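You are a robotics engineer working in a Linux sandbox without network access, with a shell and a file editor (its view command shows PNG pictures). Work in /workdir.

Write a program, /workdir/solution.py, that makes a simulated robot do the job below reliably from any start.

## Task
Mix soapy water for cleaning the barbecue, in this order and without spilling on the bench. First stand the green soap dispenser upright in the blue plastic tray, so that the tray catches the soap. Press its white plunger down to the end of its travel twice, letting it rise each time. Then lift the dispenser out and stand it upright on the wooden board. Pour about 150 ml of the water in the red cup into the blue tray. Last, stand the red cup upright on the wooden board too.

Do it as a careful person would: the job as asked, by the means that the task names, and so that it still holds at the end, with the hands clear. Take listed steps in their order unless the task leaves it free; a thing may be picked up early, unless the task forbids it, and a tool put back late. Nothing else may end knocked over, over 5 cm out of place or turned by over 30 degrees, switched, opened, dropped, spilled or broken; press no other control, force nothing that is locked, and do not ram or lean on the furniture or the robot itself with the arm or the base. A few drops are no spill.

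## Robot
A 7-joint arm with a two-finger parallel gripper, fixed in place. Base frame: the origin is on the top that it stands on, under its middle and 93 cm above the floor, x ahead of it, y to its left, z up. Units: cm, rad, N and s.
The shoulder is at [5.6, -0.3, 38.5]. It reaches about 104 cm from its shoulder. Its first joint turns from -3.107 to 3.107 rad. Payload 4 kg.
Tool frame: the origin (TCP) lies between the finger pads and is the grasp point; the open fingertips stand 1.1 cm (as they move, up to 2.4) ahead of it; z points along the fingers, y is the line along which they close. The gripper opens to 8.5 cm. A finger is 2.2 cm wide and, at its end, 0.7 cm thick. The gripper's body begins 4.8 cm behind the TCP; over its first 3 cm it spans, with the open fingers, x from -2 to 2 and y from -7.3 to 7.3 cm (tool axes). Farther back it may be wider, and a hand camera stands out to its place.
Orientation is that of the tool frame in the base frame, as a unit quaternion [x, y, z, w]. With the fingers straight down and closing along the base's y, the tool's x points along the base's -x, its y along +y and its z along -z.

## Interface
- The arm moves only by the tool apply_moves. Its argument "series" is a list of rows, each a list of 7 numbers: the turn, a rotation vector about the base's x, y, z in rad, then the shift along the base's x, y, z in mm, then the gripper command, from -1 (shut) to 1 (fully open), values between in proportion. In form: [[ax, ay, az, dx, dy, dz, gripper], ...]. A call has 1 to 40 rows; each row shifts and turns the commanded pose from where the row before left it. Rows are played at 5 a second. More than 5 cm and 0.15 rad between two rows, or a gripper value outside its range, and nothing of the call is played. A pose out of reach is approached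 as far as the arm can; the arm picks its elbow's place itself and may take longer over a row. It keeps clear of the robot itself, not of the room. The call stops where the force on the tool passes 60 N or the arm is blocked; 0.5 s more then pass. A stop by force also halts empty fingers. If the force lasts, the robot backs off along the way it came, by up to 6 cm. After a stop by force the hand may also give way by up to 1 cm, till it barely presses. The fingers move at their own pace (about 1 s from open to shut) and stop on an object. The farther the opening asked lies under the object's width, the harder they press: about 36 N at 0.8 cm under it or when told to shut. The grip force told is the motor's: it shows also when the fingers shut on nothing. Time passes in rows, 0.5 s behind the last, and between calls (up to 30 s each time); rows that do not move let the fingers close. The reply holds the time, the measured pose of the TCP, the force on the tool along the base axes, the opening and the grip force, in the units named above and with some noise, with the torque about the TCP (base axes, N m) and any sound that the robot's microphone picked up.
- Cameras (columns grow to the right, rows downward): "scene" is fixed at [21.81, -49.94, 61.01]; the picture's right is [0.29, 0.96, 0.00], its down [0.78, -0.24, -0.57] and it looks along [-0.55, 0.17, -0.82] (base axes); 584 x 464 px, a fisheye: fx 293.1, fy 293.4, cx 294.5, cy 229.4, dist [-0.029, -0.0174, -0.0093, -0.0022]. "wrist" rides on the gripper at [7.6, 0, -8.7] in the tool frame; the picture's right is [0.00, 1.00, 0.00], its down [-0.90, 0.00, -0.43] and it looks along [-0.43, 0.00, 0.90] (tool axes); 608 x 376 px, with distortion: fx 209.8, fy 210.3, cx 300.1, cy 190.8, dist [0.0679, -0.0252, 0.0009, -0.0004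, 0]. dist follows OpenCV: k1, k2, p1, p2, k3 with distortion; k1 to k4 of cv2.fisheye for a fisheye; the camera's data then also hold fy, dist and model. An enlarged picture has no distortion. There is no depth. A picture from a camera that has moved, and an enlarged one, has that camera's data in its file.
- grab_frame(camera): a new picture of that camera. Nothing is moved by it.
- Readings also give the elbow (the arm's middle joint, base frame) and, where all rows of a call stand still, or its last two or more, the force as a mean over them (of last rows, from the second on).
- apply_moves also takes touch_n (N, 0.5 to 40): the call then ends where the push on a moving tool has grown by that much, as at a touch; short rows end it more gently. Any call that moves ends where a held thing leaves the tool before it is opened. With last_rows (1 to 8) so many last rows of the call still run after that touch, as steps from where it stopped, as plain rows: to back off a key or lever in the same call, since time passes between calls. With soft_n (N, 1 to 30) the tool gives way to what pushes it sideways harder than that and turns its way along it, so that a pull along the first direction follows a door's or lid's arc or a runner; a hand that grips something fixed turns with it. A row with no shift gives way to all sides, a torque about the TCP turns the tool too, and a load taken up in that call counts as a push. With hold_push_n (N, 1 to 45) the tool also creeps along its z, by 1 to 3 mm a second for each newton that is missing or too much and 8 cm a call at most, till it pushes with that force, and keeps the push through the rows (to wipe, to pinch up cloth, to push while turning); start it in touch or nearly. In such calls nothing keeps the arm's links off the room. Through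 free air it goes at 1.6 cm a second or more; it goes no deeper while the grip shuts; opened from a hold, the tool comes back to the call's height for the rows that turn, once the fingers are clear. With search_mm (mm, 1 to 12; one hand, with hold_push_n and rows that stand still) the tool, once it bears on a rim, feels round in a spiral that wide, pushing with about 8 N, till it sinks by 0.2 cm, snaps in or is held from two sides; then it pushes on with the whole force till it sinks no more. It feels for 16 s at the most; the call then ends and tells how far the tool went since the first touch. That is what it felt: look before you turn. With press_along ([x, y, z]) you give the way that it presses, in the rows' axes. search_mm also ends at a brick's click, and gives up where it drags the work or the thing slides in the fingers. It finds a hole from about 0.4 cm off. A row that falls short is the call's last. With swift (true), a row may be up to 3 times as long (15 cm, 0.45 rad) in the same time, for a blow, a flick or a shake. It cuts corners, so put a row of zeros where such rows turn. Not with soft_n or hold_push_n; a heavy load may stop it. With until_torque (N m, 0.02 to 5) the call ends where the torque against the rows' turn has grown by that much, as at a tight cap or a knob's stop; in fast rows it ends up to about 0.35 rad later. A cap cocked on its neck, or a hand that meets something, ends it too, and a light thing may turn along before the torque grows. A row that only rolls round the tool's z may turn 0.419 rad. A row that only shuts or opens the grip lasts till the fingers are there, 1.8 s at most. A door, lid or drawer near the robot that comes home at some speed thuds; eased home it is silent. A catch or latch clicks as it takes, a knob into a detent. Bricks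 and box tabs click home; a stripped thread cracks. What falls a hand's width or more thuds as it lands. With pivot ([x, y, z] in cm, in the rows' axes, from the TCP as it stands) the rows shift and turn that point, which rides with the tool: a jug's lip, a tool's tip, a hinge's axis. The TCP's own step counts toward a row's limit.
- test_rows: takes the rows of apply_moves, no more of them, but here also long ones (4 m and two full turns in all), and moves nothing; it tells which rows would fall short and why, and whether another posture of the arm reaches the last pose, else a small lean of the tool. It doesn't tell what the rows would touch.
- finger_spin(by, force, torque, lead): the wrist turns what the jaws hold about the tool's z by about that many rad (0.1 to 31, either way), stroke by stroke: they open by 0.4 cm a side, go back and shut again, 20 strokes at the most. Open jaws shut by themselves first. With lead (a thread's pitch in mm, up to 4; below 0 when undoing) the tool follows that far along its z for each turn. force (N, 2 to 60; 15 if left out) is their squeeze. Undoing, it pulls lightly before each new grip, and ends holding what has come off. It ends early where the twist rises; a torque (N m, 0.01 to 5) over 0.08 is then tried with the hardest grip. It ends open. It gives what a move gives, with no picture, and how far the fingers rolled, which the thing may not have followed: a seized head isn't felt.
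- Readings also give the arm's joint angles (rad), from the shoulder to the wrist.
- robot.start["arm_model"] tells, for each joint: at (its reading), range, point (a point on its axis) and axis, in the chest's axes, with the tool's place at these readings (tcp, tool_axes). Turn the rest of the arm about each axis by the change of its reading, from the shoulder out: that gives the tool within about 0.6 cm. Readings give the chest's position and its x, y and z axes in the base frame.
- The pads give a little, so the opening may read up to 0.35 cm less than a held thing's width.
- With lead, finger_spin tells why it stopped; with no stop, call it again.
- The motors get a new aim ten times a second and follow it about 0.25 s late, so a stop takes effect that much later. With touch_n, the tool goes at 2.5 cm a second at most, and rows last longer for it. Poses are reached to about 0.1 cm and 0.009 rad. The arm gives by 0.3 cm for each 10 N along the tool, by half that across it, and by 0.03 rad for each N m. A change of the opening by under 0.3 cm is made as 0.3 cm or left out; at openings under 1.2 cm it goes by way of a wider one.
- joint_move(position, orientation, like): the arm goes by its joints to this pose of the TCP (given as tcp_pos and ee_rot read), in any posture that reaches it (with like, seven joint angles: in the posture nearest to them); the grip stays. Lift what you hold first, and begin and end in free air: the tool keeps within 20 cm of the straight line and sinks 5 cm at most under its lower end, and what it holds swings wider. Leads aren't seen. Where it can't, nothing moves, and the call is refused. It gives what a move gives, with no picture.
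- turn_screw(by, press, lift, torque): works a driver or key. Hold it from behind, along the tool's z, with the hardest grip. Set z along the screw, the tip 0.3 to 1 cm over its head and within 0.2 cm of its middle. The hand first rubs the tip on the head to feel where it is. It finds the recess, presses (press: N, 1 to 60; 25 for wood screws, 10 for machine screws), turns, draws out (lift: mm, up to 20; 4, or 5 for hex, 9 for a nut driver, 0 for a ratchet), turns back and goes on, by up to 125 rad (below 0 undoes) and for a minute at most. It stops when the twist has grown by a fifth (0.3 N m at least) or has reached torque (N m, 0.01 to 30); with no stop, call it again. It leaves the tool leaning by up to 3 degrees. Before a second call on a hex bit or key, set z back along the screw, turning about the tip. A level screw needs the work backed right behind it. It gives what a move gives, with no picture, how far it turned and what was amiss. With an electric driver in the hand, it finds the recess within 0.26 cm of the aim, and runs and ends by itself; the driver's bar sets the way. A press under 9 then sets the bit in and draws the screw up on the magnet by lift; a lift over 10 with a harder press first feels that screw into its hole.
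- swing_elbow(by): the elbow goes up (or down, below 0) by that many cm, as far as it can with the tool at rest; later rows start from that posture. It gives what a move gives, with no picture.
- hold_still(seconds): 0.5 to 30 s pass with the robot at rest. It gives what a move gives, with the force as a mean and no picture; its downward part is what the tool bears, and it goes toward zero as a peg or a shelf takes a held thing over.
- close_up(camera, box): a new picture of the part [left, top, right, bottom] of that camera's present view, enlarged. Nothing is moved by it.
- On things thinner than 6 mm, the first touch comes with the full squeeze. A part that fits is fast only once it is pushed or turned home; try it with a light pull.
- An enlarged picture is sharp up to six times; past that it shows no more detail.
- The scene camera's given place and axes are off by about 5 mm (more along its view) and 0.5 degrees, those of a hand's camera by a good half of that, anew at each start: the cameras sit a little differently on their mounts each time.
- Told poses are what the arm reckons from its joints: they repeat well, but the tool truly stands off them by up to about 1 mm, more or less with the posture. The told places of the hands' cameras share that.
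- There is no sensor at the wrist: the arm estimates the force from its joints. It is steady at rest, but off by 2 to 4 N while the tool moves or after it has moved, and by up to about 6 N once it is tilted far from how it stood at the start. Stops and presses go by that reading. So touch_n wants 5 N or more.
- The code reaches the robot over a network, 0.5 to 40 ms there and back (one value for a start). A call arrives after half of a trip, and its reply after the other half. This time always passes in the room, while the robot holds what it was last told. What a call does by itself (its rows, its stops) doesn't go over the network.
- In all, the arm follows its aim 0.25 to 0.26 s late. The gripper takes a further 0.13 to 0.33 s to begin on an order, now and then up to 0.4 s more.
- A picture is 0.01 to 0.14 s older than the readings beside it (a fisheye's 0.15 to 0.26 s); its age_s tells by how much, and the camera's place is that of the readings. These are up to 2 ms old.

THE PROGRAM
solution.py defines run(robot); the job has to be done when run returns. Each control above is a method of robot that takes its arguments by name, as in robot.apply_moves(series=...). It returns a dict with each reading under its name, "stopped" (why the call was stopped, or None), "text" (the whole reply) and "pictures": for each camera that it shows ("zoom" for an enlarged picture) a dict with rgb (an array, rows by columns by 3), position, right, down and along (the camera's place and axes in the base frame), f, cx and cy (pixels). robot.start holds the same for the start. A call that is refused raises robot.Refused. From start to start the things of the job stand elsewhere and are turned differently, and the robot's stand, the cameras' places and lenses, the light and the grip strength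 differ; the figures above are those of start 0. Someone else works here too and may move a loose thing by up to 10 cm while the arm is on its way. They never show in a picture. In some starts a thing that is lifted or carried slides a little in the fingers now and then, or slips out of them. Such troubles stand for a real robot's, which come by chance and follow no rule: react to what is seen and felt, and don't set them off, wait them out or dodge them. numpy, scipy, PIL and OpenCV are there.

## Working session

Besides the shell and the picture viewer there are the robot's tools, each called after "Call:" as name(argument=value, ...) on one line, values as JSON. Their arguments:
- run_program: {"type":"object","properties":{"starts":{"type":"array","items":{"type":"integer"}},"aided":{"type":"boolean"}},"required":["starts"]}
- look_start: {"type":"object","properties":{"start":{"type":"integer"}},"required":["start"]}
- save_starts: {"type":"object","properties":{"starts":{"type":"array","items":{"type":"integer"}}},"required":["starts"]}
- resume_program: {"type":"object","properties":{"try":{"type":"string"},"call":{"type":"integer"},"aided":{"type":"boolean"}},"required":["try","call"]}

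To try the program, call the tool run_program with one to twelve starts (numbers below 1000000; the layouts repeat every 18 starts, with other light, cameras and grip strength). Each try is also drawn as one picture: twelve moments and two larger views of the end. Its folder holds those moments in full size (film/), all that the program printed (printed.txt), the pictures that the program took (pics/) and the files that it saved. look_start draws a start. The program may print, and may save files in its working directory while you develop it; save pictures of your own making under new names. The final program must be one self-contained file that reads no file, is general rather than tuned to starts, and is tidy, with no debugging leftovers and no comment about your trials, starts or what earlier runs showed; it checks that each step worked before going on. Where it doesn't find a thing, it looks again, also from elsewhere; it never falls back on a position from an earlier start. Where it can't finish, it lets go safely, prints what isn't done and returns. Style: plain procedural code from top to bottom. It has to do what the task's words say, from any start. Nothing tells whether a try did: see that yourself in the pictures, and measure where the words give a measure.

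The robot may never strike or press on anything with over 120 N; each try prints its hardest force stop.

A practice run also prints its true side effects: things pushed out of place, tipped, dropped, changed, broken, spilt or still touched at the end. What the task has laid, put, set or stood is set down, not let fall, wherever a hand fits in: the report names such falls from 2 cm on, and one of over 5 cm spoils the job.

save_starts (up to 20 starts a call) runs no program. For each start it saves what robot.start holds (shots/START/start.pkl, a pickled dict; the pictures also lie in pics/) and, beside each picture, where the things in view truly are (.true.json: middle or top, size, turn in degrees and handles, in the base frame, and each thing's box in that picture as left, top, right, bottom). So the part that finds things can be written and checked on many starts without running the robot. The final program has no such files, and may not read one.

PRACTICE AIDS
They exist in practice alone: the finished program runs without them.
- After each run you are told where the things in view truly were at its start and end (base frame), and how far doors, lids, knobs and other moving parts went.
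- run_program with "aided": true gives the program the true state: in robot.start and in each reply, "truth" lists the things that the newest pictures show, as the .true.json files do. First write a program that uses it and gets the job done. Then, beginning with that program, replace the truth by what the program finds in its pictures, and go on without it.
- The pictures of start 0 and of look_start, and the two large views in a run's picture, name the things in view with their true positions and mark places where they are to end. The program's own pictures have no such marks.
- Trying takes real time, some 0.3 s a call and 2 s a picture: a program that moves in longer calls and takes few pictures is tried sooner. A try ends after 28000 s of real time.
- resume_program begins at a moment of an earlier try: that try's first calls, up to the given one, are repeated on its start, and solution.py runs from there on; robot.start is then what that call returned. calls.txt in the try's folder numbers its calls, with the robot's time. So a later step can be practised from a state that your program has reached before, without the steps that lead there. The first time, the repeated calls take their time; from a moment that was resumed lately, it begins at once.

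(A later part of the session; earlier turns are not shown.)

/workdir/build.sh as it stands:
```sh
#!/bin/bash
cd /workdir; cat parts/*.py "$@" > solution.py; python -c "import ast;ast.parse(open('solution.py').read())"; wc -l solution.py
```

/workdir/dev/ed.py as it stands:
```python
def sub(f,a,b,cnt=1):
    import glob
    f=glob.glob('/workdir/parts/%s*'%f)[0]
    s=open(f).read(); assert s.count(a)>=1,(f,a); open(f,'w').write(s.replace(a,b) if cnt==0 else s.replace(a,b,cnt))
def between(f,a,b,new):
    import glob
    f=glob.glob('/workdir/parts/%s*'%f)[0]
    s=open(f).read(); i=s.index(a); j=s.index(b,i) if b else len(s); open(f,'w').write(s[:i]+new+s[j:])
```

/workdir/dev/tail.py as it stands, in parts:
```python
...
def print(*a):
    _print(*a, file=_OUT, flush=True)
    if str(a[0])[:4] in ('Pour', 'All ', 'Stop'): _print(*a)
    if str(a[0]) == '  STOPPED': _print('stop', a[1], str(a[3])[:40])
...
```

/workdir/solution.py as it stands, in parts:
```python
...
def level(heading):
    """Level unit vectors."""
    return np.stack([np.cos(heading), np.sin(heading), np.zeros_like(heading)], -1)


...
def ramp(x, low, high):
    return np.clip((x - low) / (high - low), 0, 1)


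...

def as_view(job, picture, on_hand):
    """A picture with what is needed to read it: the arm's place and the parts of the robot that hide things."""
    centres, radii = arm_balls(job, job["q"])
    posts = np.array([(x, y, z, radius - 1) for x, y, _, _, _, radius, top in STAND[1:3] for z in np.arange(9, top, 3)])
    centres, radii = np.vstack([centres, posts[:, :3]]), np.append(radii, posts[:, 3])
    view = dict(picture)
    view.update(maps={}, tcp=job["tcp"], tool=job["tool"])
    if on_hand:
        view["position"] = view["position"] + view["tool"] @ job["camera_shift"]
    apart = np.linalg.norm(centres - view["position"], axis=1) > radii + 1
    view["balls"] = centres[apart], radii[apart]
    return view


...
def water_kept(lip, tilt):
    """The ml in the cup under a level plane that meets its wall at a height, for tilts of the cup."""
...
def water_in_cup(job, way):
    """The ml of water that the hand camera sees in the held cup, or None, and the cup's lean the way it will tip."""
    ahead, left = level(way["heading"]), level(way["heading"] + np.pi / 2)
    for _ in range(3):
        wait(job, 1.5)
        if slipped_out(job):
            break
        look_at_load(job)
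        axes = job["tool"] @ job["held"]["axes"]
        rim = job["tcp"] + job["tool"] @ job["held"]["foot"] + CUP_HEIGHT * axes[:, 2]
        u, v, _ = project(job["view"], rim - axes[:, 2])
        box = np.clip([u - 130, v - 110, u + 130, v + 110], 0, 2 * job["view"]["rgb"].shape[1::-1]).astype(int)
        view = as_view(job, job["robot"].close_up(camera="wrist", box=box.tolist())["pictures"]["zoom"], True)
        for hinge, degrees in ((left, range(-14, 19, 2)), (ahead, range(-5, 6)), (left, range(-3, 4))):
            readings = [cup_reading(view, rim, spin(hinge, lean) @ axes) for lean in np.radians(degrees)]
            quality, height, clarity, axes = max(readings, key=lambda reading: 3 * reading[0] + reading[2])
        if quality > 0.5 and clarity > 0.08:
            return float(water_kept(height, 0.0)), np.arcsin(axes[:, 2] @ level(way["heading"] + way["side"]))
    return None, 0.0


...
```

View /workdir/runs/032_start432/film.png

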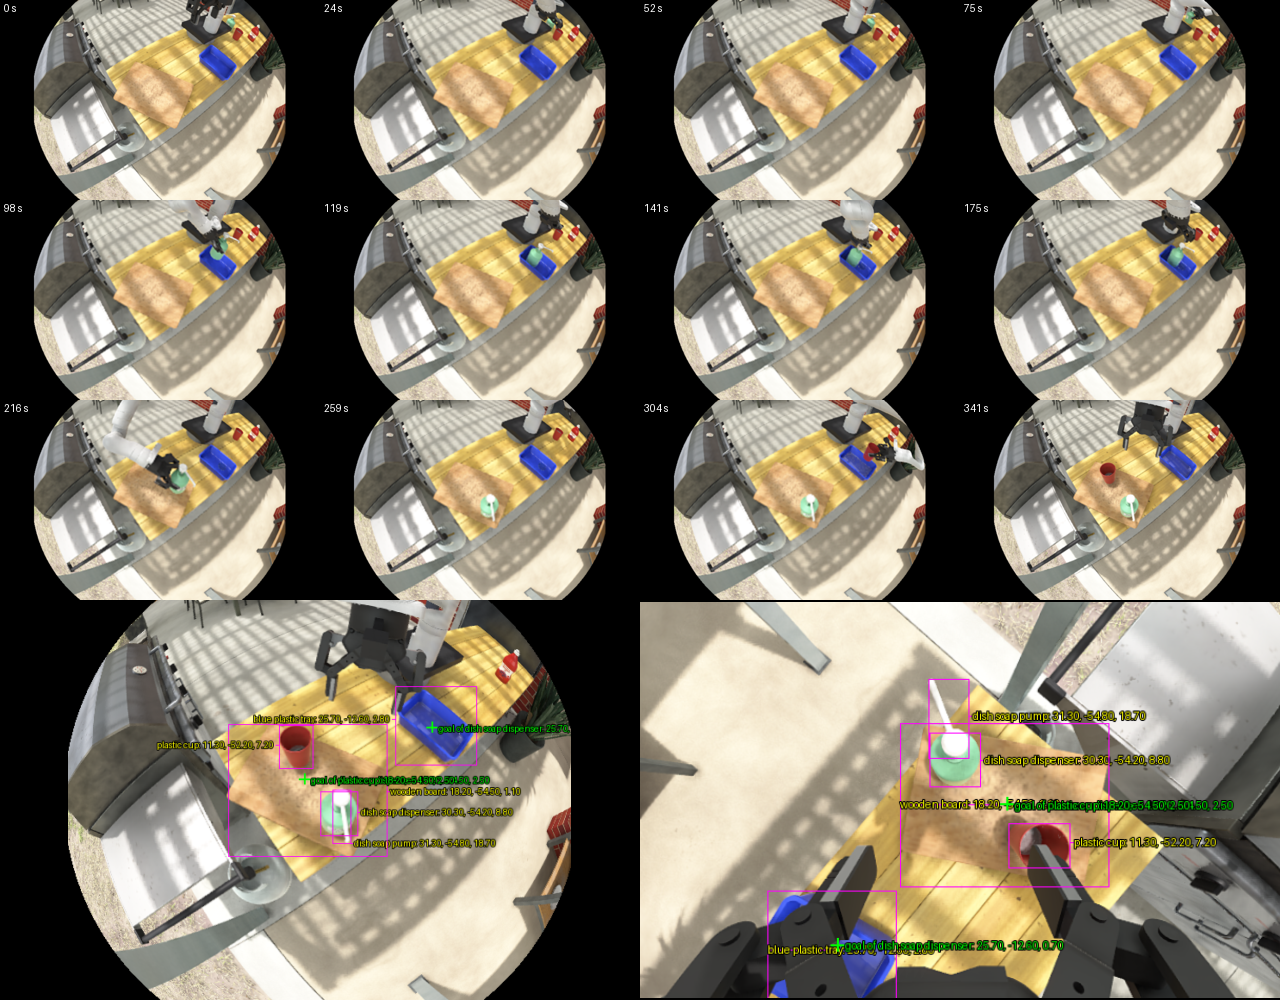

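```bash
cd /workdir && for r in runs/032_*; do echo -n "$r: "; grep -E "water|tip " $r/debug.txt | sed -E 's/^\[[^]]*\] //; s/ true tilt None//' | tr '\n' ';'; grep -cE "stroke .*True" $r/debug.txt; done; grep -E "lift|STOPPED|let_go|set_upright" runs/032_start4{32,56,44,62,46}/debug.txt | cut -c6-150
```

```text
runs/032_start432: water 207 lean -2;tip 73.7;water 42 lean -0;2
runs/032_start433: water 198 lean -0;tip 73.9;water 43 lean -0;2
runs/032_start435: water 197 lean 0;tip 74.0;water 41 lean 0;2
runs/032_start437: water 202 lean 2;tip 70.6;water 59 lean -0;2
runs/032_start438: water 197 lean 2;tip 72.0;water 56 lean -0;2
runs/032_start441: water 201 lean 1;tip 72.5;water 55 lean 0;2
runs/032_start444: water 200 lean 1;tip 72.6;water 53 lean 0;2
runs/032_start445: water 198 lean 1;tip 72.6;water 50 lean 0;2
runs/032_start446: water 200 lean -1;tip 74.0;water 40 lean 0;2
runs/032_start449: water 197 lean -0;tip 74.3;water 50 lean 0;2
runs/032_start456: water 204 lean 0;tip 72.3;water 53 lean 0;2
runs/032_start462: water 205 lean 0;tip 72.0;water 52 lean -1;2
032_start432/debug.txt:[ 44  69.8s] lift [] -> True tcp [ 5.28 32.75 13.63] w 7.45 q [ 0.98  1.28 -0.91  1.45  0.46  1.55  2.39] 0.1s
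032_start432/debug.txt:[ 73 109.7s] let_go [] -> None tcp [ 16.4  -20.86  17.  ] w 8.48 q [-2.29  1.04 -0.87  2.07  0.16  0.93  2.16] 0.0s
032_start432/debug.txt:  STOPPED 109 apply_moves stopped in row 9: the held thing left the tool; the commanded pose is now the measured one clock
032_start432/debug.txt:[109 167.9s] lift [] -> False tcp [ 22.62 -14.61  16.51] w 6.61 q [-1.87  1.31 -0.92  1.86  0.25  1.25  2.19] 0.0s
032_start432/debug.txt:[111 172.0s] let_go [] -> None tcp [ 20.74 -25.16  22.06] w 8.48 q [-1.88  1.25 -0.96  1.52  0.2   1.63  2.24] 0.0s
032_start432/debug.txt:[121 183.5s] set_upright None
032_start432/debug.txt:[134 205.1s] lift [] -> True tcp [ 22.71 -13.46  16.38] w 7.48 q [-1.99  1.31 -0.93  1.97  0.24  1.1   2.14] 0.0s
032_start432/debug.txt:[150 229.1s] let_go [] -> None tcp [ 19.45 -56.24  15.8 ] w 8.51 q [-1.79  1.25  0.01  1.09 -0.98  1.51  2.42] 0.0s
032_start432/debug.txt:[180 273.6s] lift [] -> True tcp [16.22 28.01 12.69] w 6.97 q [ 1.38  1.17 -0.77  2.04 -1.98 -1.56 -0.26] 0.1s
032_start432/debug.txt:[216 329.4s] let_go [] -> None tcp [ 18.71 -45.85  16.56] w 8.51 q [-1.11  0.98 -0.52  1.89 -1.71 -1.36  0.32] 0.0s
032_start456/debug.txt:[ 65  98.2s] lift [] -> True tcp [  5.77 -24.44  13.5 ] w 7.48 q [-1.42  1.07 -0.74  2.13 -2.12 -1.4  -0.35] 0.1s
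032_start456/debug.txt:  STOPPED 67 joint_move the held thing left the tool; the commanded pose is now the measured one clock: 102.4 | tcp_pos: [
032_start456/debug.txt:[ 69 105.9s] let_go [] -> None tcp [ 12.91 -26.59  18.42] w 8.53 q [-1.42  1.   -0.72  1.77 -2.48 -1.56 -0.24] 0.0s
032_start456/debug.txt:[ 85 128.4s] set_upright None
032_start456/debug.txt:[101 156.9s] lift [] -> False tcp [  8.03 -23.62  13.  ] w 7.44 q [-1.15  1.07 -0.36  1.92 -2.44 -1.33 -0.15] 0.1s
032_start456/debug.txt:[106 164.2s] let_go [] -> None tcp [ 17.5  -27.09  17.76] w 8.53 q [-1.03  1.04 -0.41  1.62 -2.57 -1.61 -0.04] 0.0s
032_start456/debug.txt:[121 185.9s] set_upright None
032_start456/debug.txt:[137 213.8s] lift [] -> True tcp [  7.86 -23.79  13.12] w 7.48 q [-1.15  1.06 -0.37  1.92 -2.44 -1.33 -0.15] 0.1s
032_start456/debug.txt:[148 230.1s] let_go [] -> None tcp [ 22.28 -40.64  14.55] w 8.53 q [-0.96  1.19 -0.41  1.33 -2.22 -1.69  0.27] 0.0s
032_start456/debug.txt:[186 290.3s] lift [] -> True tcp [ 12.38 -41.26  16.58] w 7.44 q [-1.03  1.07 -0.38  1.81 -1.94 -1.51  0.16] 0.0s
032_start456/debug.txt:[203 313.3s] let_go [] -> None tcp [ 23.73 -68.07  15.4 ] w 8.48 q [-1.03  1.09 -0.04  1.63 -1.15 -0.91  0.45] 0.0s
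032_start456/debug.txt:[221 341.1s] lift [] -> True tcp [33.79  0.94 12.75] w 7.08 q [-1.37  1.37 -0.91  2.03  0.2   0.78  2.04] 0.1s
032_start456/debug.txt:[258 399.8s] let_go [] -> None tcp [ -0.17 -79.62  15.4 ] w 8.53 q [-1.47  1.16  0.55  1.49 -2.43  0.8   2.28] 0.0s
032_start444/debug.txt:[ 40  67.2s] lift [] -> True tcp [98.62 14.64 13.17] w 7.48 q [ 0.61  1.63  1.18  0.77 -0.83  0.08 -0.51] 0.0s
032_start444/debug.txt:[ 78 118.2s] let_go [] -> None tcp [57.6  15.88 12.56] w 8.52 q [ 0.68  1.18 -0.06  2.21 -0.83 -1.39 -0.16] 0.0s
032_start444/debug.txt:[129 202.1s] lift [] -> True tcp [68.77 14.07 16.41] w 7.48 q [ 0.05  1.15 -0.78  1.83 -0.96 -1.35  0.71] 0.1s
032_start444/debug.txt:[147 226.3s] let_go [] -> None tcp [34.41 -4.02 16.32] w 8.52 q [ 0.04  1.05 -0.46  1.73 -2.45 -1.55 -0.08] 0.0s
032_start444/debug.txt:[170 261.1s] lift [] -> True tcp [101.95  -9.6   12.7 ] w 7.08 q [-0.28  1.64 -0.82  0.69 -0.17 -0.48  0.98] 0.0s
032_start444/debug.txt:[207 317.1s] let_go [] -> None tcp [33.09 12.19 12.65] w 8.52 q [ 1.09  1.24 -0.12  1.79 -2.34 -1.45  0.01] 0.0s
032_start462/debug.txt:[ 42  68.1s] lift [] -> True tcp [98.62 14.56 13.12] w 7.47 q [ 0.61  1.64  1.18  0.77 -0.8   0.08 -0.55] 0.0s
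032_start462/debug.txt:[ 75 112.8s] let_go [] -> None tcp [57.35 15.41 12.51] w 8.53 q [ 0.67  1.18 -0.06  2.22 -0.82 -1.4  -0.17] 0.0s
032_start462/debug.txt:[125 194.6s] lift [] -> True tcp [68.42 13.62 16.51] w 7.47 q [ 0.32  1.11 -0.38  1.88 -0.93 -1.33  0.36] 0.0s
032_start462/debug.txt:[140 215.5s] let_go [] -> None tcp [31.68 -1.65 14.38] w 8.53 q [ 0.29  1.21 -0.47  1.82 -2.33 -1.61 -0.21] 0.0s
032_start462/debug.txt:[161 248.3s] lift [] -> True tcp [104.03  -9.92  13.21] w 7.08 q [-0.23  1.67 -0.8   0.52 -0.27 -0.38  1.05] 0.0s
032_start462/debug.txt:[211 319.7s] let_go [] -> None tcp [33.48 12.58 12.72] w 8.53 q [ 1.08  1.24 -0.12  1.76 -2.34 -1.46  0.03] 0.0s
032_start446/debug.txt:[ 50  77.5s] lift [] -> False tcp [19.88 34.06 13.12] w 7.4 q [ 1.43  1.2  -0.7   2.24 -1.57 -1.64 -0.19] 0.1s
032_start446/debug.txt:[ 55  85.7s] let_go [] -> None tcp [ 9.97 32.3  17.39] w 8.52 q [ 1.64  1.13 -0.86  2.16 -1.86 -1.72 -0.21] 0.0s
032_start446/debug.txt:[ 68 102.4s] set_upright None
032_start446/debug.txt:[ 86 130.7s] lift [] -> True tcp [19.82 33.93 13.09] w 7.44 q [ 1.43  1.19 -0.7   2.24 -1.57 -1.64 -0.19] 0.1s
032_start446/debug.txt:[100 150.9s] let_go [] -> None tcp [23.3  23.62 14.64] w 8.48 q [ 1.05  1.12 -0.47  1.62 -2.5  -1.59 -0.11] 0.0s
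032_start446/debug.txt:[137 209.7s] lift [] -> True tcp [25.36 13.69 16.52] w 7.52 q [ 1.24  1.03 -0.38  2.15 -2.24 -1.34 -0.23] 0.0s
032_start446/debug.txt:[166 249.1s] let_go [] -> None tcp [ 10.13 -26.45  15.97] w 8.52 q [-1.07  1.12 -0.55  1.94 -2.24 -1.57 -0.22] 0.0s
032_start446/debug.txt:[207 314.4s] lift [] -> True tcp [18.2  45.66 12.73] w 7.08 q [ 1.63  0.99 -0.31  2.04 -1.52 -1.16  0.17] 0.1s
032_start446/debug.txt:[257 386.6s] let_go [] -> None tcp [ 16.66 -43.19  16.62] w 8.52 q [-1.08  1.   -0.45  1.71 -1.99 -1.44  0.3 ] 0.0s
```

```bash
cd /workdir && python - <<'E'
import re,glob,numpy as np
R=[]
for f in sorted(glob.glob('runs/03[012]_*/debug.txt'))+sorted(glob.glob('runs/029_*/debug.txt')):
    s=open(f).read()
    w=re.findall(r'water (\d+) lean (-?\d+)',s); t=re.findall(r'\] tip ([\d.]+)',s)
    if len(w)==2 and len(t)==1: R.append((float(w[0][0]),float(w[0][1]),float(t[0]),float(w[1][0]),float(w[1][1])))
R=np.array(R); print(len(R)); print(R[np.abs(R[:,1])>2])
S=R[np.abs(R[:,1])<=2]
A=np.c_[np.ones(len(S)),S[:,2]-72,S[:,1],S[:,4]]
c=np.linalg.lstsq(A,S[:,3],rcond=None)[0]; print(c,np.std(A@c-S[:,3]))
print('poured',np.mean(S[:,0]-S[:,3]),np.std(S[:,0]-S[:,3]))
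for l in range(-2,3): m=S[:,1]==l; print(l,m.sum(),S[m,0].mean(),(S[m,0]-S[m,3]).mean())
E
grep -E "lift|load" runs/032_start446/debug.txt runs/032_start456/debug.txt | cut -c6-110 | head -20
```

```text
45
[]
[54.36917372 -4.394675   -0.18589628 -1.55849176] 3.98496352276788
poured 148.7111111111111 5.772048441400725
-2 1 207.0 165.0
-1 7 204.28571428571428 153.0
0 17 200.76470588235293 149.64705882352942
1 14 203.71428571428572 146.21428571428572
2 6 201.33333333333334 144.16666666666666
032_start446/debug.txt:[ 50  77.5s] load grip 11.1 foot z 2.0
032_start446/debug.txt:[ 50  77.5s] lift [] -> False tcp [19.88 34.06 13.12] w 7.4 q [ 1.43  1.2  -0.7   
032_start446/debug.txt:[ 51  77.5s] load grip 11.0 foot z 2.1
032_start446/debug.txt:[ 86 130.7s] load grip 7.6 foot z 5.4
032_start446/debug.txt:[ 86 130.7s] lift [] -> True tcp [19.82 33.93 13.09] w 7.44 q [ 1.43  1.19 -0.7   
032_start446/debug.txt:[ 95 140.5s] load grip 7.6 foot z 8.9
032_start446/debug.txt:[137 209.7s] load grip 7.6 foot z 8.9
032_start446/debug.txt:[137 209.7s] lift [] -> True tcp [25.36 13.69 16.52] w 7.52 q [ 1.24  1.03 -0.38  
032_start446/debug.txt:[151 226.7s] load grip 7.9 foot z 6.1
032_start446/debug.txt:[159 239.4s] load grip 8.2 foot z 6.4
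032_start446/debug.txt:[164 245.2s] load grip 8.2 foot z 2.3
032_start446/debug.txt:[207 314.4s] load grip 7.2 foot z 5.5
032_start446/debug.txt:[207 314.4s] lift [] -> True tcp [18.2  45.66 12.73] w 7.08 q [ 1.63  0.99 -0.31  
032_start446/debug.txt:[217 325.6s] load grip 7.2 foot z 7.9
032_start446/debug.txt:[224 344.6s] load grip 7.3 foot z 8.0
032_start446/debug.txt:[244 368.1s] load grip 6.9 foot z 7.1
032_start446/debug.txt:[252 377.5s] load grip 7.0 foot z 6.7
032_start456/debug.txt:[ 65  98.2s] load grip 8.0 foot z 5.5
032_start456/debug.txt:[ 65  98.2s] lift [] -> True tcp [  5.77 -24.44  13.5 ] w 7.48 q [-1.42  1.07 -0.7
032_start456/debug.txt:[101 156.9s] load grip 11.2 foot z 1.8
```

```bash
cd /workdir/dev && python - <<'E'
from ed import *
sub('60','''            return float(water_kept(height, 0.0)), np.arcsin(axes[:, 2] @ level(way["heading"] + way["side"]))
''','''            lean = np.arcsin(axes[:, 2] @ level(way["heading"] + way["side"]))
            # A lean of a degree or two is within the noise of the fit.
            return float(water_kept(height, 0.0)), lean * ramp(abs(lean), 0.04, 0.08)
''')
E
cd .. && ./build.sh && python - <<'E'
import ast,re
s=open('/workdir/solution.py').read(); t=ast.parse(s)
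print('long',[i+1 for i,l in enumerate(s.split('\n')) if len(l)>120])
names=[n.name for n in t.body if isinstance(n,ast.FunctionDef)]
for n in t.body:
    if isinstance(n,ast.Assign):
        for x in ast.walk(n.targets[0]):
            if isinstance(x,ast.Name): names.append(x.id)
used=[x.id for x in ast.walk(t) if isinstance(x,ast.Name) and isinstance(x.ctx,ast.Load)]
print('unused',[n for n in names if n not in used], 'dups',[n for n in set(names) if names.count(n)>1])
for f in t.body:
    if isinstance(f,ast.FunctionDef):
        st={x.id for x in ast.walk(f) if isinstance(x,ast.Name) and isinstance(x.ctx,ast.Store)}|{a.arg for a in f.args.args}
        ld={x.id for x in ast.walk(f) if isinstance(x,ast.Name) and isinstance(x.ctx,ast.Load)}
        u=st-ld-{'_'}; sh=st&set(names)
        if u or sh: print(f.name,'unused',u,'shadow',sh)
print(re.findall(r'open\(|pickle|truth|debug|start \d|trial',s))
E
grep -n "#" solution.py | cut -c1-140
```

```text
1423 solution.py
long []
unused ['run'] dups []
as_view unused set() shadow {'picture'}
board_ways unused {'turns'} shadow set()
pouring_ways unused {'turns'} shadow set()
[]
16:# Shapes, as slices: height, half length, half width, radius of the corners.
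25:# Near its foot a glossy thing takes on the colour of what it stands on; between these heights it does not.
27:TURN_STEPS = {"bench": 1.5, "board": 6, "tray": 6, "bottle": 30}  # degrees between the turns that are tried
30:BALANCE = 6.0  # the height of the dispenser's middle
32:CUP_INSIDE = ([0.4, CUP_HEIGHT], [2.71, CUP_MOUTH])  # heights and radii
33:OVER_THE_LIP = 17.0  # ml that stand higher than the lip when the flow stops
36:# What the arm keeps clear of, as upright blocks: offset along the turn, half length, half width, radius, height.
46:# The robot's own plate, column and mast, and the blind spot behind the mast:
47:# x, y, turn, half length, half width, radius, height.
50:# The hand as balls in the tool frame: x, y, z, radius.
55:PAD = ([-0.98, 0.98], [4.25, 5.03], [-2.5, 1.04])  # an open finger's end, as bounds in x, y and z
56:FINGERTIP = np.array([-1.1, 0.0, 2.3])  # the lower edge of the shut fingers' ends
57:# A carried thing as balls in its own frame.
63:# Joint angles between which straight moves keep the arm's posture.
67:MOST_TORQUE = 34.3  # N m that the shoulder lifts
68:BLOCKED = 50.0  # the cost from which a posture or a path is not used
70:CAMERA = np.array([7.6, 0.0, -8.7])  # the hand camera in the tool frame
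72:# The least quality of fit at which a thing counts as seen.
79:LEAST_WIDTH = {"dispenser": 6.9, "cup": 5.8}  # at a smaller opening the thing is no longer in the fingers
80:GRIP_SHORT = 0.3  # the TCP stays this far short of a thing's axis
82:# For each support: the height at which things stand on it, and how far they are lifted to clear it.
87:# ---------------------------------------------------------------- geometry
130:# ---------------------------------------------------------------- the arm's joints
204:# ---------------------------------------------------------------- keeping clear
239:    # Furniture stands at the bench's ends and corners, and nets hang above its edge away from the robot.
326:    # Nearness that the path begins or ends with is no fault of the path, as long as it fades.
352:# ---------------------------------------------------------------- pictures
419:# ---------------------------------------------------------------- finding things
610:# ---------------------------------------------------------------- moving
696:# ---------------------------------------------------------------- looking
893:# ---------------------------------------------------------------- ways to take and to set down
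916:    # Over the fingers or the hand, the spout would catch if the dispenser slipped.
983:# ---------------------------------------------------------------- taking and setting down
1061:    # The force reading drifts while the arm moves, so a touch counts once the thing is low enough or goes no lower.
1139:# ---------------------------------------------------------------- pumping
1191:# ---------------------------------------------------------------- a toppled dispenser
1285:# ---------------------------------------------------------------- pouring
1333:            # A lean of a degree or two is within the noise of the fit.
1397:# ---------------------------------------------------------------- the job
```

```bash
cd /workdir/dev && python - <<'E'
from ed import *
sub('30','def as_view(job, picture, on_hand):','def as_view(job, shot, on_hand):')
sub('30','view = dict(picture)','view = dict(shot)')
E
cd .. && ./build.sh && cp solution.py dev/final_a.py && cat runs/02[69]_*/debug.txt runs/03*/debug.txt | grep -E "\] stroke" | grep -oE "\-> (True|False)" | sort | uniq -c
```

```text
1423 solution.py
    108 -> True
```

Call:
run_program(starts=[1008,1009,1010,1011,1012,1013,1014,1015,1016,1017,1018,1019])

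```text
start 1008: the program ran to its end; ended at 372 s after 248 calls; force stops 0; side effects: none; picture: runs/033_start1008/film.png
truly, at the start (base frame, cm): dish soap dispenser middle [5.4, 32.6, 6.6], turned -31.0 degrees; blue plastic tray middle [25.7, -12.6, 2.8], turned -171.0 degrees; dish soap pump middle [4.8, 31.5, 16.5], slid to -0.0 (shut 0.0, open 1.3); wooden board middle [18.2, -54.5, 1.1], turned -151.0 degrees; plastic cup middle [16.7, 28.0, 5.0], turned 10.0 degrees
truly, at the end (base frame, cm): dish soap dispenser middle [27.9, -48.9, 8.8], turned 179.0 degrees; blue plastic tray middle [25.7, -12.6, 2.8], turned -171.0 degrees; dish soap pump middle [27.9, -47.6, 18.7], slid to -0.0 (shut 0.0, open 1.3); wooden board middle [18.2, -54.5, 1.1], turned -151.0 degrees; plastic cup middle [13.5, -57.0, 7.2], turned -119.0 degrees
truly, parts that move: dish soap pump slides from 0 (shut) to 13 (open) mm: -0 at the start, -0 to 13 on the way, -0 at the end
Poured about 155 of 202 ml.
All steps are done.

start 1009: the program ran to its end; ended at 280 s after 178 calls; force stops 0; side effects: none; picture: runs/033_start1009/film.png
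truly, at the start (base frame, cm): dish soap dispenser middle [21.1, 31.6, 6.6], turned 127.0 degrees; blue plastic tray middle [25.2, 53.4, 2.8], turned -124.0 degrees; dish soap pump middle [22.1, 32.4, 16.5], slid to -0.0 (shut 0.0, open 1.3); wooden board middle [64.8, 69.2, 1.1], turned 18.0 degrees; plastic cup middle [5.1, 36.8, 5.0], turned 118.0 degrees
truly, at the end (base frame, cm): dish soap dispenser middle [53.0, 71.2, 8.8], turned -171.0 degrees; blue plastic tray middle [25.2, 53.4, 2.8], turned -124.0 degrees; dish soap pump middle [52.8, 72.5, 18.7], slid to -0.0 (shut 0.0, open 1.3); wooden board middle [64.8, 69.2, 1.1], turned 18.0 degrees; plastic cup middle [66.4, 64.0, 7.2], turned 6.0 degrees
truly, parts that move: dish soap pump slides from 0 (shut) to 13 (open) mm: -0 at the start, -0 to 13 on the way, -0 at the end; top bench drawer slides from 0 (shut) to 330 (open) mm: 0 at the start, 0 to 0 on the way, 0 at the end
Poured about 145 of 209 ml.
All steps are done.

start 1010: the program ran to its end; ended at 266 s after 173 calls; force stops 0; side effects: none; picture: runs/033_start1010/film.png
truly, at the start (base frame, cm): dish soap dispenser middle [28.8, -34.6, 6.6], turned -128.0 degrees; blue plastic tray middle [49.1, -39.0, 2.8], turned 62.0 degrees; dish soap pump middle [27.8, -33.8, 16.5], slid to -0.0 (shut 0.0, open 1.3); wooden board middle [72.8, -65.4, 1.1], turned -51.0 degrees; plastic cup middle [27.2, -13.0, 5.0], turned 14.0 degrees; washing-up liquid middle [24.6, 10.7, 11.3], turned 45.0 degrees
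truly, at the end (base frame, cm): dish soap dispenser middle [69.0, -68.9, 8.8], turned 10.0 degrees; blue plastic tray middle [49.2, -39.0, 2.8], turned 62.0 degrees; dish soap pump middle [69.2, -70.1, 18.7], slid to -0.0 (shut 0.0, open 1.3); wooden board middle [72.8, -65.4, 1.1], turned -51.0 degrees; plastic cup middle [70.1, -53.4, 7.2], turned -77.0 degrees
truly, parts that move: dish soap pump slides from 0 (shut) to 13 (open) mm: -0 at the start, -0 to 13 on the way, -0 at the end; top bench drawer slides from 0 (shut) to 330 (open) mm: 0 at the start, 0 to 0 on the way, 0 at the end
Poured about 148 of 202 ml.
All steps are done.

start 1011: the program ran to its end; ended at 309 s after 200 calls; force stops 0; side effects: none; picture: runs/033_start1011/film.png
truly, at the start (base frame, cm): dish soap dispenser middle [32.7, 12.1, 6.6], turned 105.0 degrees; blue plastic tray middle [58.2, 8.8, 2.8], turned -153.0 degrees; dish soap pump middle [33.9, 12.4, 16.5], slid to -0.0 (shut 0.0, open 1.3); wooden board middle [102.3, 8.3, 1.1], turned -78.0 degrees; plastic cup middle [15.0, 31.7, 5.0], turned -56.0 degrees
truly, at the end (base frame, cm): dish soap dispenser middle [95.2, 18.2, 8.8], turned 163.0 degrees; blue plastic tray middle [58.2, 8.8, 2.8], turned -153.0 degrees; dish soap pump middle [95.6, 19.4, 18.7], slid to -0.0 (shut 0.0, open 1.3); wooden board middle [102.3, 8.3, 1.1], turned -78.0 degrees; plastic cup middle [98.3, 2.0, 7.2], turned 143.0 degrees
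truly, parts that move: dish soap pump slides from 0 (shut) to 13 (open) mm: -0 at the start, -0 to 13 on the way, -0 at the end
Poured about 147 of 207 ml.
All steps are done.

start 1012: the program ran to its end; ended at 293 s after 189 calls; force stops 0; side effects: none; picture: runs/033_start1012/film.png
truly, at the start (base frame, cm): dish soap dispenser middle [24.2, 18.8, 6.6], turned -44.0 degrees; blue plastic tray middle [28.1, 53.3, 2.8], turned -38.0 degrees; dish soap pump middle [23.3, 17.9, 16.5], slid to -0.0 (shut 0.0, open 1.3); wooden board middle [57.6, 72.7, 1.1], turned -88.0 degrees; plastic cup middle [20.0, 40.0, 5.0], turned -8.0 degrees; washing-up liquid middle [-16.5, 11.8, 11.3], turned 135.0 degrees
truly, at the end (base frame, cm): dish soap dispenser middle [57.9, 61.6, 8.8], turned 72.0 degrees; blue plastic tray middle [28.1, 53.3, 2.8], turned -38.0 degrees; dish soap pump middle [59.1, 61.2, 18.7], slid to -0.0 (shut 0.0, open 1.3); wooden board middle [57.6, 72.7, 1.1], turned -88.0 degrees; plastic cup middle [51.5, 77.9, 7.2], turned -128.0 degrees
truly, parts that move: dish soap pump slides from 0 (shut) to 13 (open) mm: -0 at the start, -0 to 13 on the way, -0 at the end
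Poured about 152 of 198 ml.
All steps are done.

start 1013: the program ran to its end; ended at 289 s after 196 calls; force stops 0; side effects: none; picture: runs/033_start1013/film.png
truly, at the start (base frame, cm): dish soap dispenser middle [46.4, 30.5, 6.6], turned -164.0 degrees; blue plastic tray middle [25.5, 46.9, 2.8], turned 128.0 degrees; dish soap pump middle [46.0, 31.7, 16.5], slid to -0.0 (shut 0.0, open 1.3); wooden board middle [54.4, 69.1, 1.1], turned 94.0 degrees; plastic cup middle [4.9, 45.9, 5.0], turned 34.0 degrees
truly, at the end (base frame, cm): dish soap dispenser middle [60.8, 59.7, 8.8], turned 148.0 degrees; blue plastic tray middle [25.6, 46.9, 2.8], turned 128.0 degrees; dish soap pump middle [61.5, 60.8, 18.7], slid to -0.0 (shut 0.0, open 1.3); wooden board middle [54.4, 69.1, 1.1], turned 94.0 degrees; plastic cup middle [49.3, 74.2, 7.2], turned -66.0 degrees
truly, parts that move: dish soap pump slides from 0 (shut) to 13 (open) mm: -0 at the start, -0 to 13 on the way, -0 at the end
Poured about 154 of 196 ml.
All steps are done.

start 1014: the program ran to its end; ended at 294 s after 192 calls; force stops 0; side effects: none; picture: runs/033_start1014/film.png
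truly, at the start (base frame, cm): dish soap dispenser middle [5.7, -24.3, 6.6], turned -68.0 degrees; blue plastic tray middle [8.9, -42.6, 2.8], turned 11.0 degrees; dish soap pump middle [4.6, -24.8, 16.5], slid to -0.0 (shut 0.0, open 1.3); wooden board middle [11.0, -84.4, 1.1], turned -150.0 degrees; plastic cup middle [33.7, 1.1, 5.0], turned -74.0 degrees
truly, at the end (base frame, cm): dish soap dispenser middle [20.5, -79.3, 8.8], turned -18.0 degrees; blue plastic tray middle [8.9, -42.6, 2.8], turned 11.0 degrees; dish soap pump middle [20.1, -80.4, 18.7], slid to -0.0 (shut 0.0, open 1.3); wooden board middle [11.0, -84.4, 1.1], turned -150.0 degrees; plastic cup middle [1.6, -90.1, 7.2], turned 123.0 degrees
truly, parts that move: dish soap pump slides from 0 (shut) to 13 (open) mm: -0 at the start, -0 to 13 on the way, -0 at the end; top bench drawer slides from 0 (shut) to 330 (open) mm: 0 at the start, 0 to 0 on the way, 0 at the end; left grill knob turns from 0 (shut) to 180 (open) degrees: 0 at the start, 0 to 0 on the way, 0 at the end
Poured about 154 of 204 ml.
All steps are done.

start 1015: the program ran to its end; ended at 324 s after 208 calls; force stops 0; side effects: none; picture: runs/033_start1015/film.png
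truly, at the start (base frame, cm): dish soap dispenser middle [1.9, 49.2, 6.6], turned 119.0 degrees; blue plastic tray middle [28.1, 13.7, 2.8], turned 132.0 degrees; dish soap pump middle [3.0, 49.8, 16.5], slid to -0.0 (shut 0.0, open 1.3); wooden board middle [17.3, -35.9, 1.1], turned 167.0 degrees; plastic cup middle [21.1, 44.0, 5.0], turned -91.0 degrees; washing-up liquid middle [28.5, 65.0, 11.3], turned 0.0 degrees
truly, at the end (base frame, cm): dish soap dispenser middle [27.9, -38.4, 8.8], turned -2.0 degrees; blue plastic tray middle [28.1, 13.7, 2.8], turned 132.0 degrees; dish soap pump middle [27.9, -39.6, 18.7], slid to -0.0 (shut 0.0, open 1.3); wooden board middle [17.3, -35.9, 1.1], turned 167.0 degrees; plastic cup middle [12.2, -34.5, 7.2], turned 148.0 degrees
truly, parts that move: dish soap pump slides from 0 (shut) to 13 (open) mm: -0 at the start, -0 to 13 on the way, -0 at the end
Poured about 153 of 198 ml.
All steps are done.

start 1016: the program ran to its end; ended at 322 s after 205 calls; force stops 0; side effects: none; picture: runs/033_start1016/film.png
truly, at the start (base frame, cm): dish soap dispenser middle [26.9, 21.1, 6.6], turned 90.0 degrees; blue plastic tray middle [45.9, 25.1, 2.8], turned 134.0 degrees; dish soap pump middle [28.1, 21.1, 16.5], slid to -0.0 (shut 0.0, open 1.3); wooden board middle [84.1, 22.6, 1.1], turned 34.0 degrees; plastic cup middle [23.9, 32.3, 5.0], turned -36.0 degrees
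truly, at the end (base frame, cm): dish soap dispenser middle [78.8, 11.5, 8.8], turned 64.0 degrees; blue plastic tray middle [45.9, 25.1, 2.8], turned 134.0 degrees; dish soap pump middle [79.9, 11.0, 18.7], slid to -0.0 (shut 0.0, open 1.3); wooden board middle [84.1, 22.6, 1.1], turned 34.0 degrees; plastic cup middle [88.6, 25.8, 7.2], turned 160.0 degrees
truly, parts that move: dish soap pump slides from 0 (shut) to 13 (open) mm: -0 at the start, -0 to 13 on the way, -0 at the end
Poured about 158 of 198 ml.
All steps are done.

start 1017: the program ran to its end; ended at 396 s after 263 calls; force stops 0; side effects: net was pushed out of place; picture: runs/033_start1017/film.png
truly, at the start (base frame, cm): dish soap dispenser middle [0.6, 33.3, 6.6], turned 52.0 degrees; blue plastic tray middle [28.0, 19.1, 2.8], turned -100.0 degrees; dish soap pump middle [1.6, 32.5, 16.5], slid to -0.0 (shut 0.0, open 1.3); wooden board middle [21.2, -37.8, 1.1], turned 70.0 degrees; plastic cup middle [14.9, 49.5, 5.0], turned 111.0 degrees
truly, at the end (base frame, cm): dish soap dispenser middle [17.4, -47.9, 8.8], turned -85.0 degrees; blue plastic tray middle [28.0, 19.1, 2.8], turned -100.0 degrees; dish soap pump middle [16.2, -48.0, 18.7], slid to -0.0 (shut 0.0, open 1.3); wooden board middle [21.2, -37.8, 1.1], turned 70.0 degrees; plastic cup middle [24.4, -27.8, 7.2], turned 145.0 degrees
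truly, parts that move: dish soap pump slides from 0 (shut) to 13 (open) mm: -0 at the start, -0 to 13 on the way, -0 at the end; left grill knob turns from 0 (shut) to 180 (open) degrees: 0 at the start, 0 to 0 on the way, 0 at the end
Poured about 149 of 198 ml.
All steps are done.

start 1018: the program ran to its end; ended at 281 s after 191 calls; force stops 0; side effects: none; picture: runs/033_start1018/film.png
truly, at the start (base frame, cm): dish soap dispenser middle [47.9, 0.1, 6.6], turned 166.0 degrees; blue plastic tray middle [49.1, 24.6, 2.8], turned 89.0 degrees; dish soap pump middle [48.2, 1.3, 16.5], slid to -0.0 (shut 0.0, open 1.3); wooden board middle [82.8, 11.6, 1.1], turned 140.0 degrees; plastic cup middle [32.8, 29.9, 5.0], turned -69.0 degrees
truly, at the end (base frame, cm): dish soap dispenser middle [87.7, 7.6, 8.8], turned 87.0 degrees; blue plastic tray middle [49.1, 24.6, 2.8], turned 89.0 degrees; dish soap pump middle [88.9, 7.5, 18.7], slid to -0.0 (shut 0.0, open 1.3); wooden board middle [82.8, 11.6, 1.1], turned 140.0 degrees; plastic cup middle [74.4, 18.9, 7.2], turned -139.0 degrees
truly, parts that move: dish soap pump slides from 0 (shut) to 13 (open) mm: -0 at the start, -0 to 13 on the way, -0 at the end; top bench drawer slides from 0 (shut) to 330 (open) mm: 0 at the start, 0 to 0 on the way, 0 at the end
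Poured about 148 of 202 ml.
All steps are done.

start 1019: the program ran to its end; ended at 303 s after 211 calls; force stops 0; side effects: none; picture: runs/033_start1019/film.png
truly, at the start (base frame, cm): dish soap dispenser middle [23.1, -19.7, 6.6], turned 83.0 degrees; blue plastic tray middle [52.3, -19.0, 2.8], turned 168.0 degrees; dish soap pump middle [24.3, -19.9, 16.5], slid to -0.0 (shut 0.0, open 1.3); wooden board middle [73.5, -58.2, 1.1], turned -108.0 degrees; plastic cup middle [37.2, 6.4, 5.0], turned 88.0 degrees
truly, at the end (base frame, cm): dish soap dispenser middle [71.5, -45.5, 8.8], turned 39.0 degrees; blue plastic tray middle [52.3, -19.0, 2.8], turned 168.0 degrees; dish soap pump middle [72.3, -46.4, 18.7], slid to -0.0 (shut 0.0, open 1.3); wooden board middle [73.5, -58.2, 1.1], turned -108.0 degrees; plastic cup middle [65.8, -67.3, 7.2], turned -55.0 degrees
truly, parts that move: dish soap pump slides from 0 (shut) to 13 (open) mm: -0 at the start, -0 to 13 on the way, -0 at the end; top bench drawer slides from 0 (shut) to 330 (open) mm: 0 at the start, 0 to 0 on the way, 0 at the end
Poured about 156 of 204 ml.
All steps are done.
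```

View /workdir/runs/033_start1017/film.png

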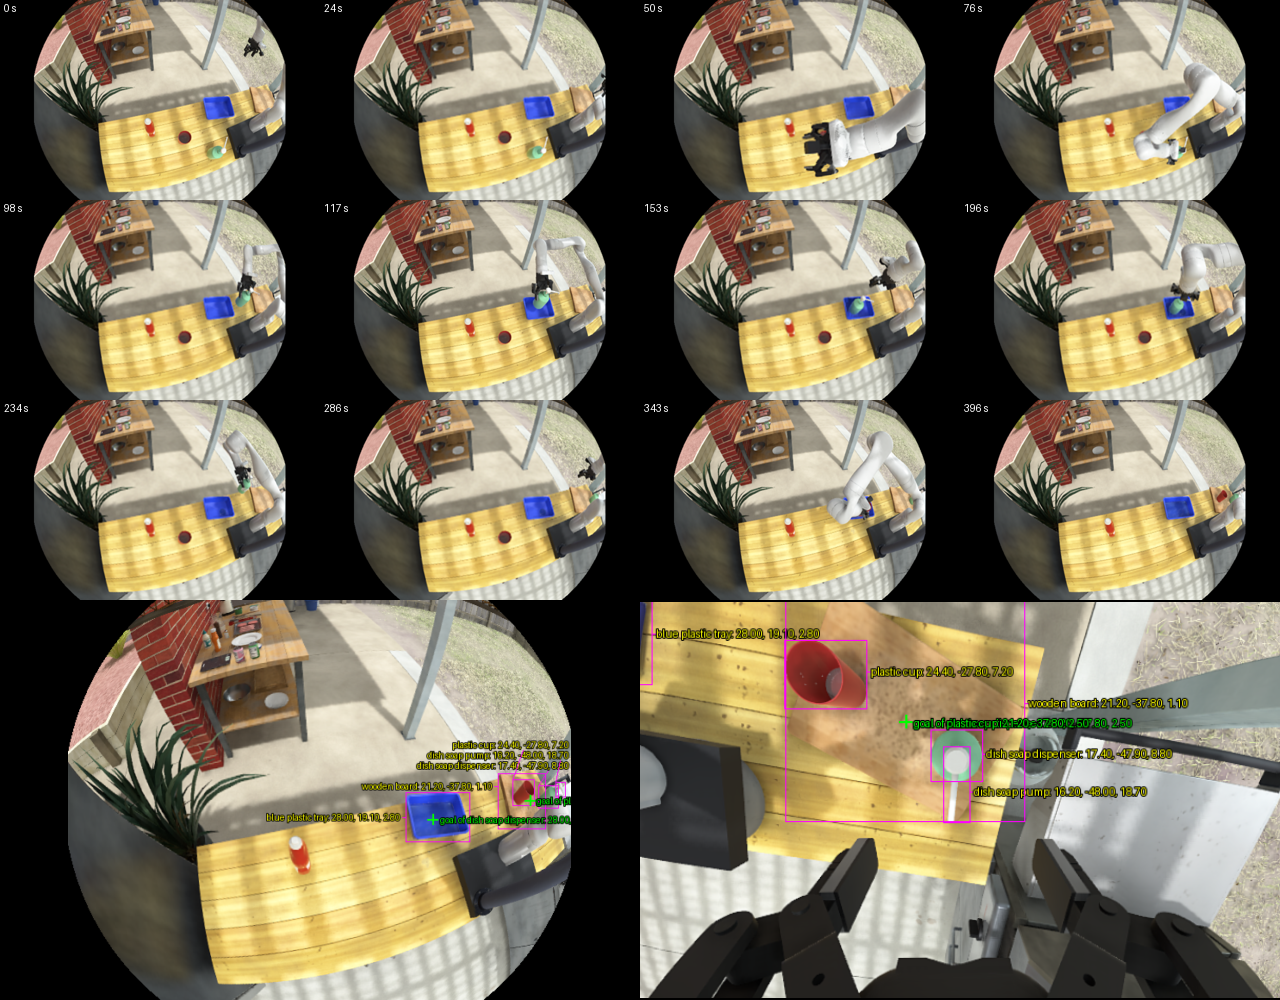

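```bash
cd /workdir && head -c 1500 runs/033_start1017/calls.txt; ls runs/033_start1017/pics | head -80 | tr '\n' ' '; cat dev/nets2.py; cat dev/lib.py
```

```text
1 2.6 s joint_move
2 4.4 s joint_move
3 6.4 s joint_move
4 8.2 s joint_move
5 10.1 s joint_move
6 11.8 s joint_move
7 11.8 s grab_frame
8 14.0 s joint_move
9 15.9 s joint_move
10 17.7 s joint_move
11 19.5 s joint_move
12 21.6 s joint_move
13 23.6 s joint_move
14 25.6 s joint_move
15 27.2 s joint_move
16 27.2 s grab_frame
17 29.2 s joint_move
18 30.6 s joint_move
19 30.6 s grab_frame
20 33.0 s joint_move
21 35.0 s joint_move
22 36.8 s joint_move
23 38.5 s joint_move
24 40.2 s joint_move
25 41.9 s joint_move
26 43.1 s joint_move
27 43.1 s grab_frame
28 45.3 s joint_move
29 47.5 s joint_move
30 49.2 s joint_move
31 50.5 s joint_move
32 50.5 s grab_frame
33 56.0 s joint_move
34 57.9 s joint_move
35 59.8 s joint_move
36 61.9 s joint_move
37 63.1 s joint_move
38 63.1 s grab_frame
39 64.4 s hold_still
40 64.4 s grab_frame
41 66.8 s joint_move
42 68.6 s joint_move
43 69.6 s joint_move
44 69.6 s grab_frame
45 72.2 s apply_moves
46 72.2 s grab_frame
47 75.9 s apply_moves
48 77.8 s apply_moves
49 79.6 s apply_moves
50 79.6 s grab_frame
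51 79.6 s grab_frame
52 79.7 s grab_frame
53 85.5 s joint_move
54 87.0 s joint_move
55 88.3 s joint_move
56 89.3 s joint_move
57 90.5 s joint_move
58 91.6 s joint_move
59 92.8 s joint_move
60 94.1 s joint_move
61 95.3 s joint_move
62 96.6 s joint_move
63 97.8 s joint_move
64 98.9 s joint_move
65 100.3 s joint_move
66 101.8 s joint_move
67 101.8 s grab_frame
68 103.0 s hold_still
69 103.0 s grab_frame
70 103.1 s grab_frame
71 106.8 s joint_move
72 108.2 s 000_scene.json 000_scene.png 000_wrist.json 000_wrist.png 009_wrist.json 009_wrist.png 021_wrist.json 021_wrist.png 025_wrist.json 025_wrist.png 035_wrist.json 035_wrist.png 042_wrist.json 042_wrist.png 050_wrist.json 050_wrist.png 052_wrist.json 052_wrist.png 057_wrist.json 057_wrist.png 059_wrist.json 059_wrist.png 064_wrist.json 064_wrist.png 065_scene.json 065_scene.png 066_wrist.json 066_wrist.png 084_wrist.json 084_wrist.png 087_wrist.json 087_wrist.png 088_wrist.json 088_wrist.png 100_scene.json 100_scene.png 101_wrist.json 101_wrist.png 107_wrist.json 107_wrist.png 124_wrist.json 124_wrist.png 130_wrist.json 130_wrist.png 155_wrist.json 155_wrist.png 160_wrist.json 160_wrist.png 162_wrist.json 162_wrist.png 167_wrist.json 167_wrist.png 168_scene.json 168_scene.png 169_wrist.json 169_wrist.png 180_wrist.json 180_wrist.png 188_wrist.json 188_wrist.png 189_wrist.json 189_wrist.png 205_scene.json 205_scene.png 206_wrist.json 206_wrist.png 221_wrist.json 221_wrist.png 230_wrist.json 230_wrist.png 239_wrist.json 239_wrist.png 241_wrist.json 241_wrist.png 245_wrist.json 245_wrist.png 246_scene.json 246_scene.png 252_scene.json 252_scene.png from cam import *
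pics={p['id']:p for p in pickle.load(open('/tmp/netpics.pkl','rb'))}
ims=[]
for i in (98,65,53,83,27,'w5'):
    p=pics[i]; im=np.zeros((464,608,3),'u1'); h,w=p['rgb'].shape[:2]; im[:h,:w]=p['rgb'][...,::-1]; im=cv2.resize(im,None,fx=1.6,fy=1.6)
    for t,z,c in ((-20,70,(0,0,255)),(-25,70,(0,255,0)),(-25,75,(255,255,0)),(-20,75,(255,0,255)),(-25,120,(0,255,255)),(-20,120,(255,0,0))):
        P=np.array([[s,t,z] for s in np.arange(-110,111,5.)]); uv,ok=project(p,P)
        for k in np.nonzero(ok)[0]:
            cv2.circle(im,tuple(((uv[k]+.5)*1.6).astype(int)),3 if P[k,0]%50==0 else 1,c,-1)
    cv2.putText(im,'%s %s'%(p['id'],p['position'].round()),(5,730),0,.6,(255,0,255),2); ims.append(im)
cv2.imwrite('/tmp/m.png',np.vstack([np.hstack(ims[k*2:k*2+2]) for k in range(3)]))
import sys,time,pickle,glob,numpy as np
exec(''.join(open(f).read() for f in sorted(glob.glob('/workdir/parts/*.py'))))
np.set_printoptions(linewidth=200,suppress=True,precision=2)
NAMES={'board':'wooden board','tray':'blue plastic tray','dispenser':'dish soap dispenser','cup':'plastic cup','bottle':'washing-up liquid'}
def load(run):
    L=pickle.load(open('/workdir/runs/%s/log.pkl'%run,'rb'))
    for v in L['views']: v['view']['maps']={}
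    return L
def true_place(v,name):
    t=v['truth'].get(NAMES[name])
    if t is None: return None
    return np.array([*t['centre'][:2],t['foot_top_z'][0],np.radians(t['yaw']-(90 if name=='dispenser' else 0))])
def draw(view,sets,centre,half=90,k=3,name=None):
    u,v,_=project(view,centre); x0=int(np.clip(u-half,0,view['rgb'].shape[1]-2*half)); y0=int(np.clip(v-half,0,view['rgb'].shape[0]-2*half))
    src=view['rgb'][...,::-1] if name is None else np.repeat((255*np.clip(likeness(view,name),0,1)).astype('u1')[...,None],3,2)
    im=cv2.resize(np.ascontiguousarray(src[y0:y0+2*half,x0:x0+2*half]),None,fx=k,fy=k,interpolation=cv2.INTER_CUBIC)
    for P,c in sets:
        u,v,_=project(view,P)
        for a,b in zip(u,v): cv2.circle(im,(int((a-x0+.5)*k),int((b-y0+.5)*k)),1,c,-1)
    return im
def sheet(ims,cols,out='/tmp/m.png'):
    h=max(i.shape[0] for i in ims); w=max(i.shape[1] for i in ims)
    M=np.zeros(((len(ims)+cols-1)//cols*h,cols*w,3),np.uint8)
    for k,i in enumerate(ims): M[k//cols*h:k//cols*h+i.shape[0],k%cols*w:k%cols*w+i.shape[1]]=i
    cv2.imwrite(out,M)
def label(im,t): cv2.putText(im,t,(4,16),0,.5,(255,0,255),1); return im
```

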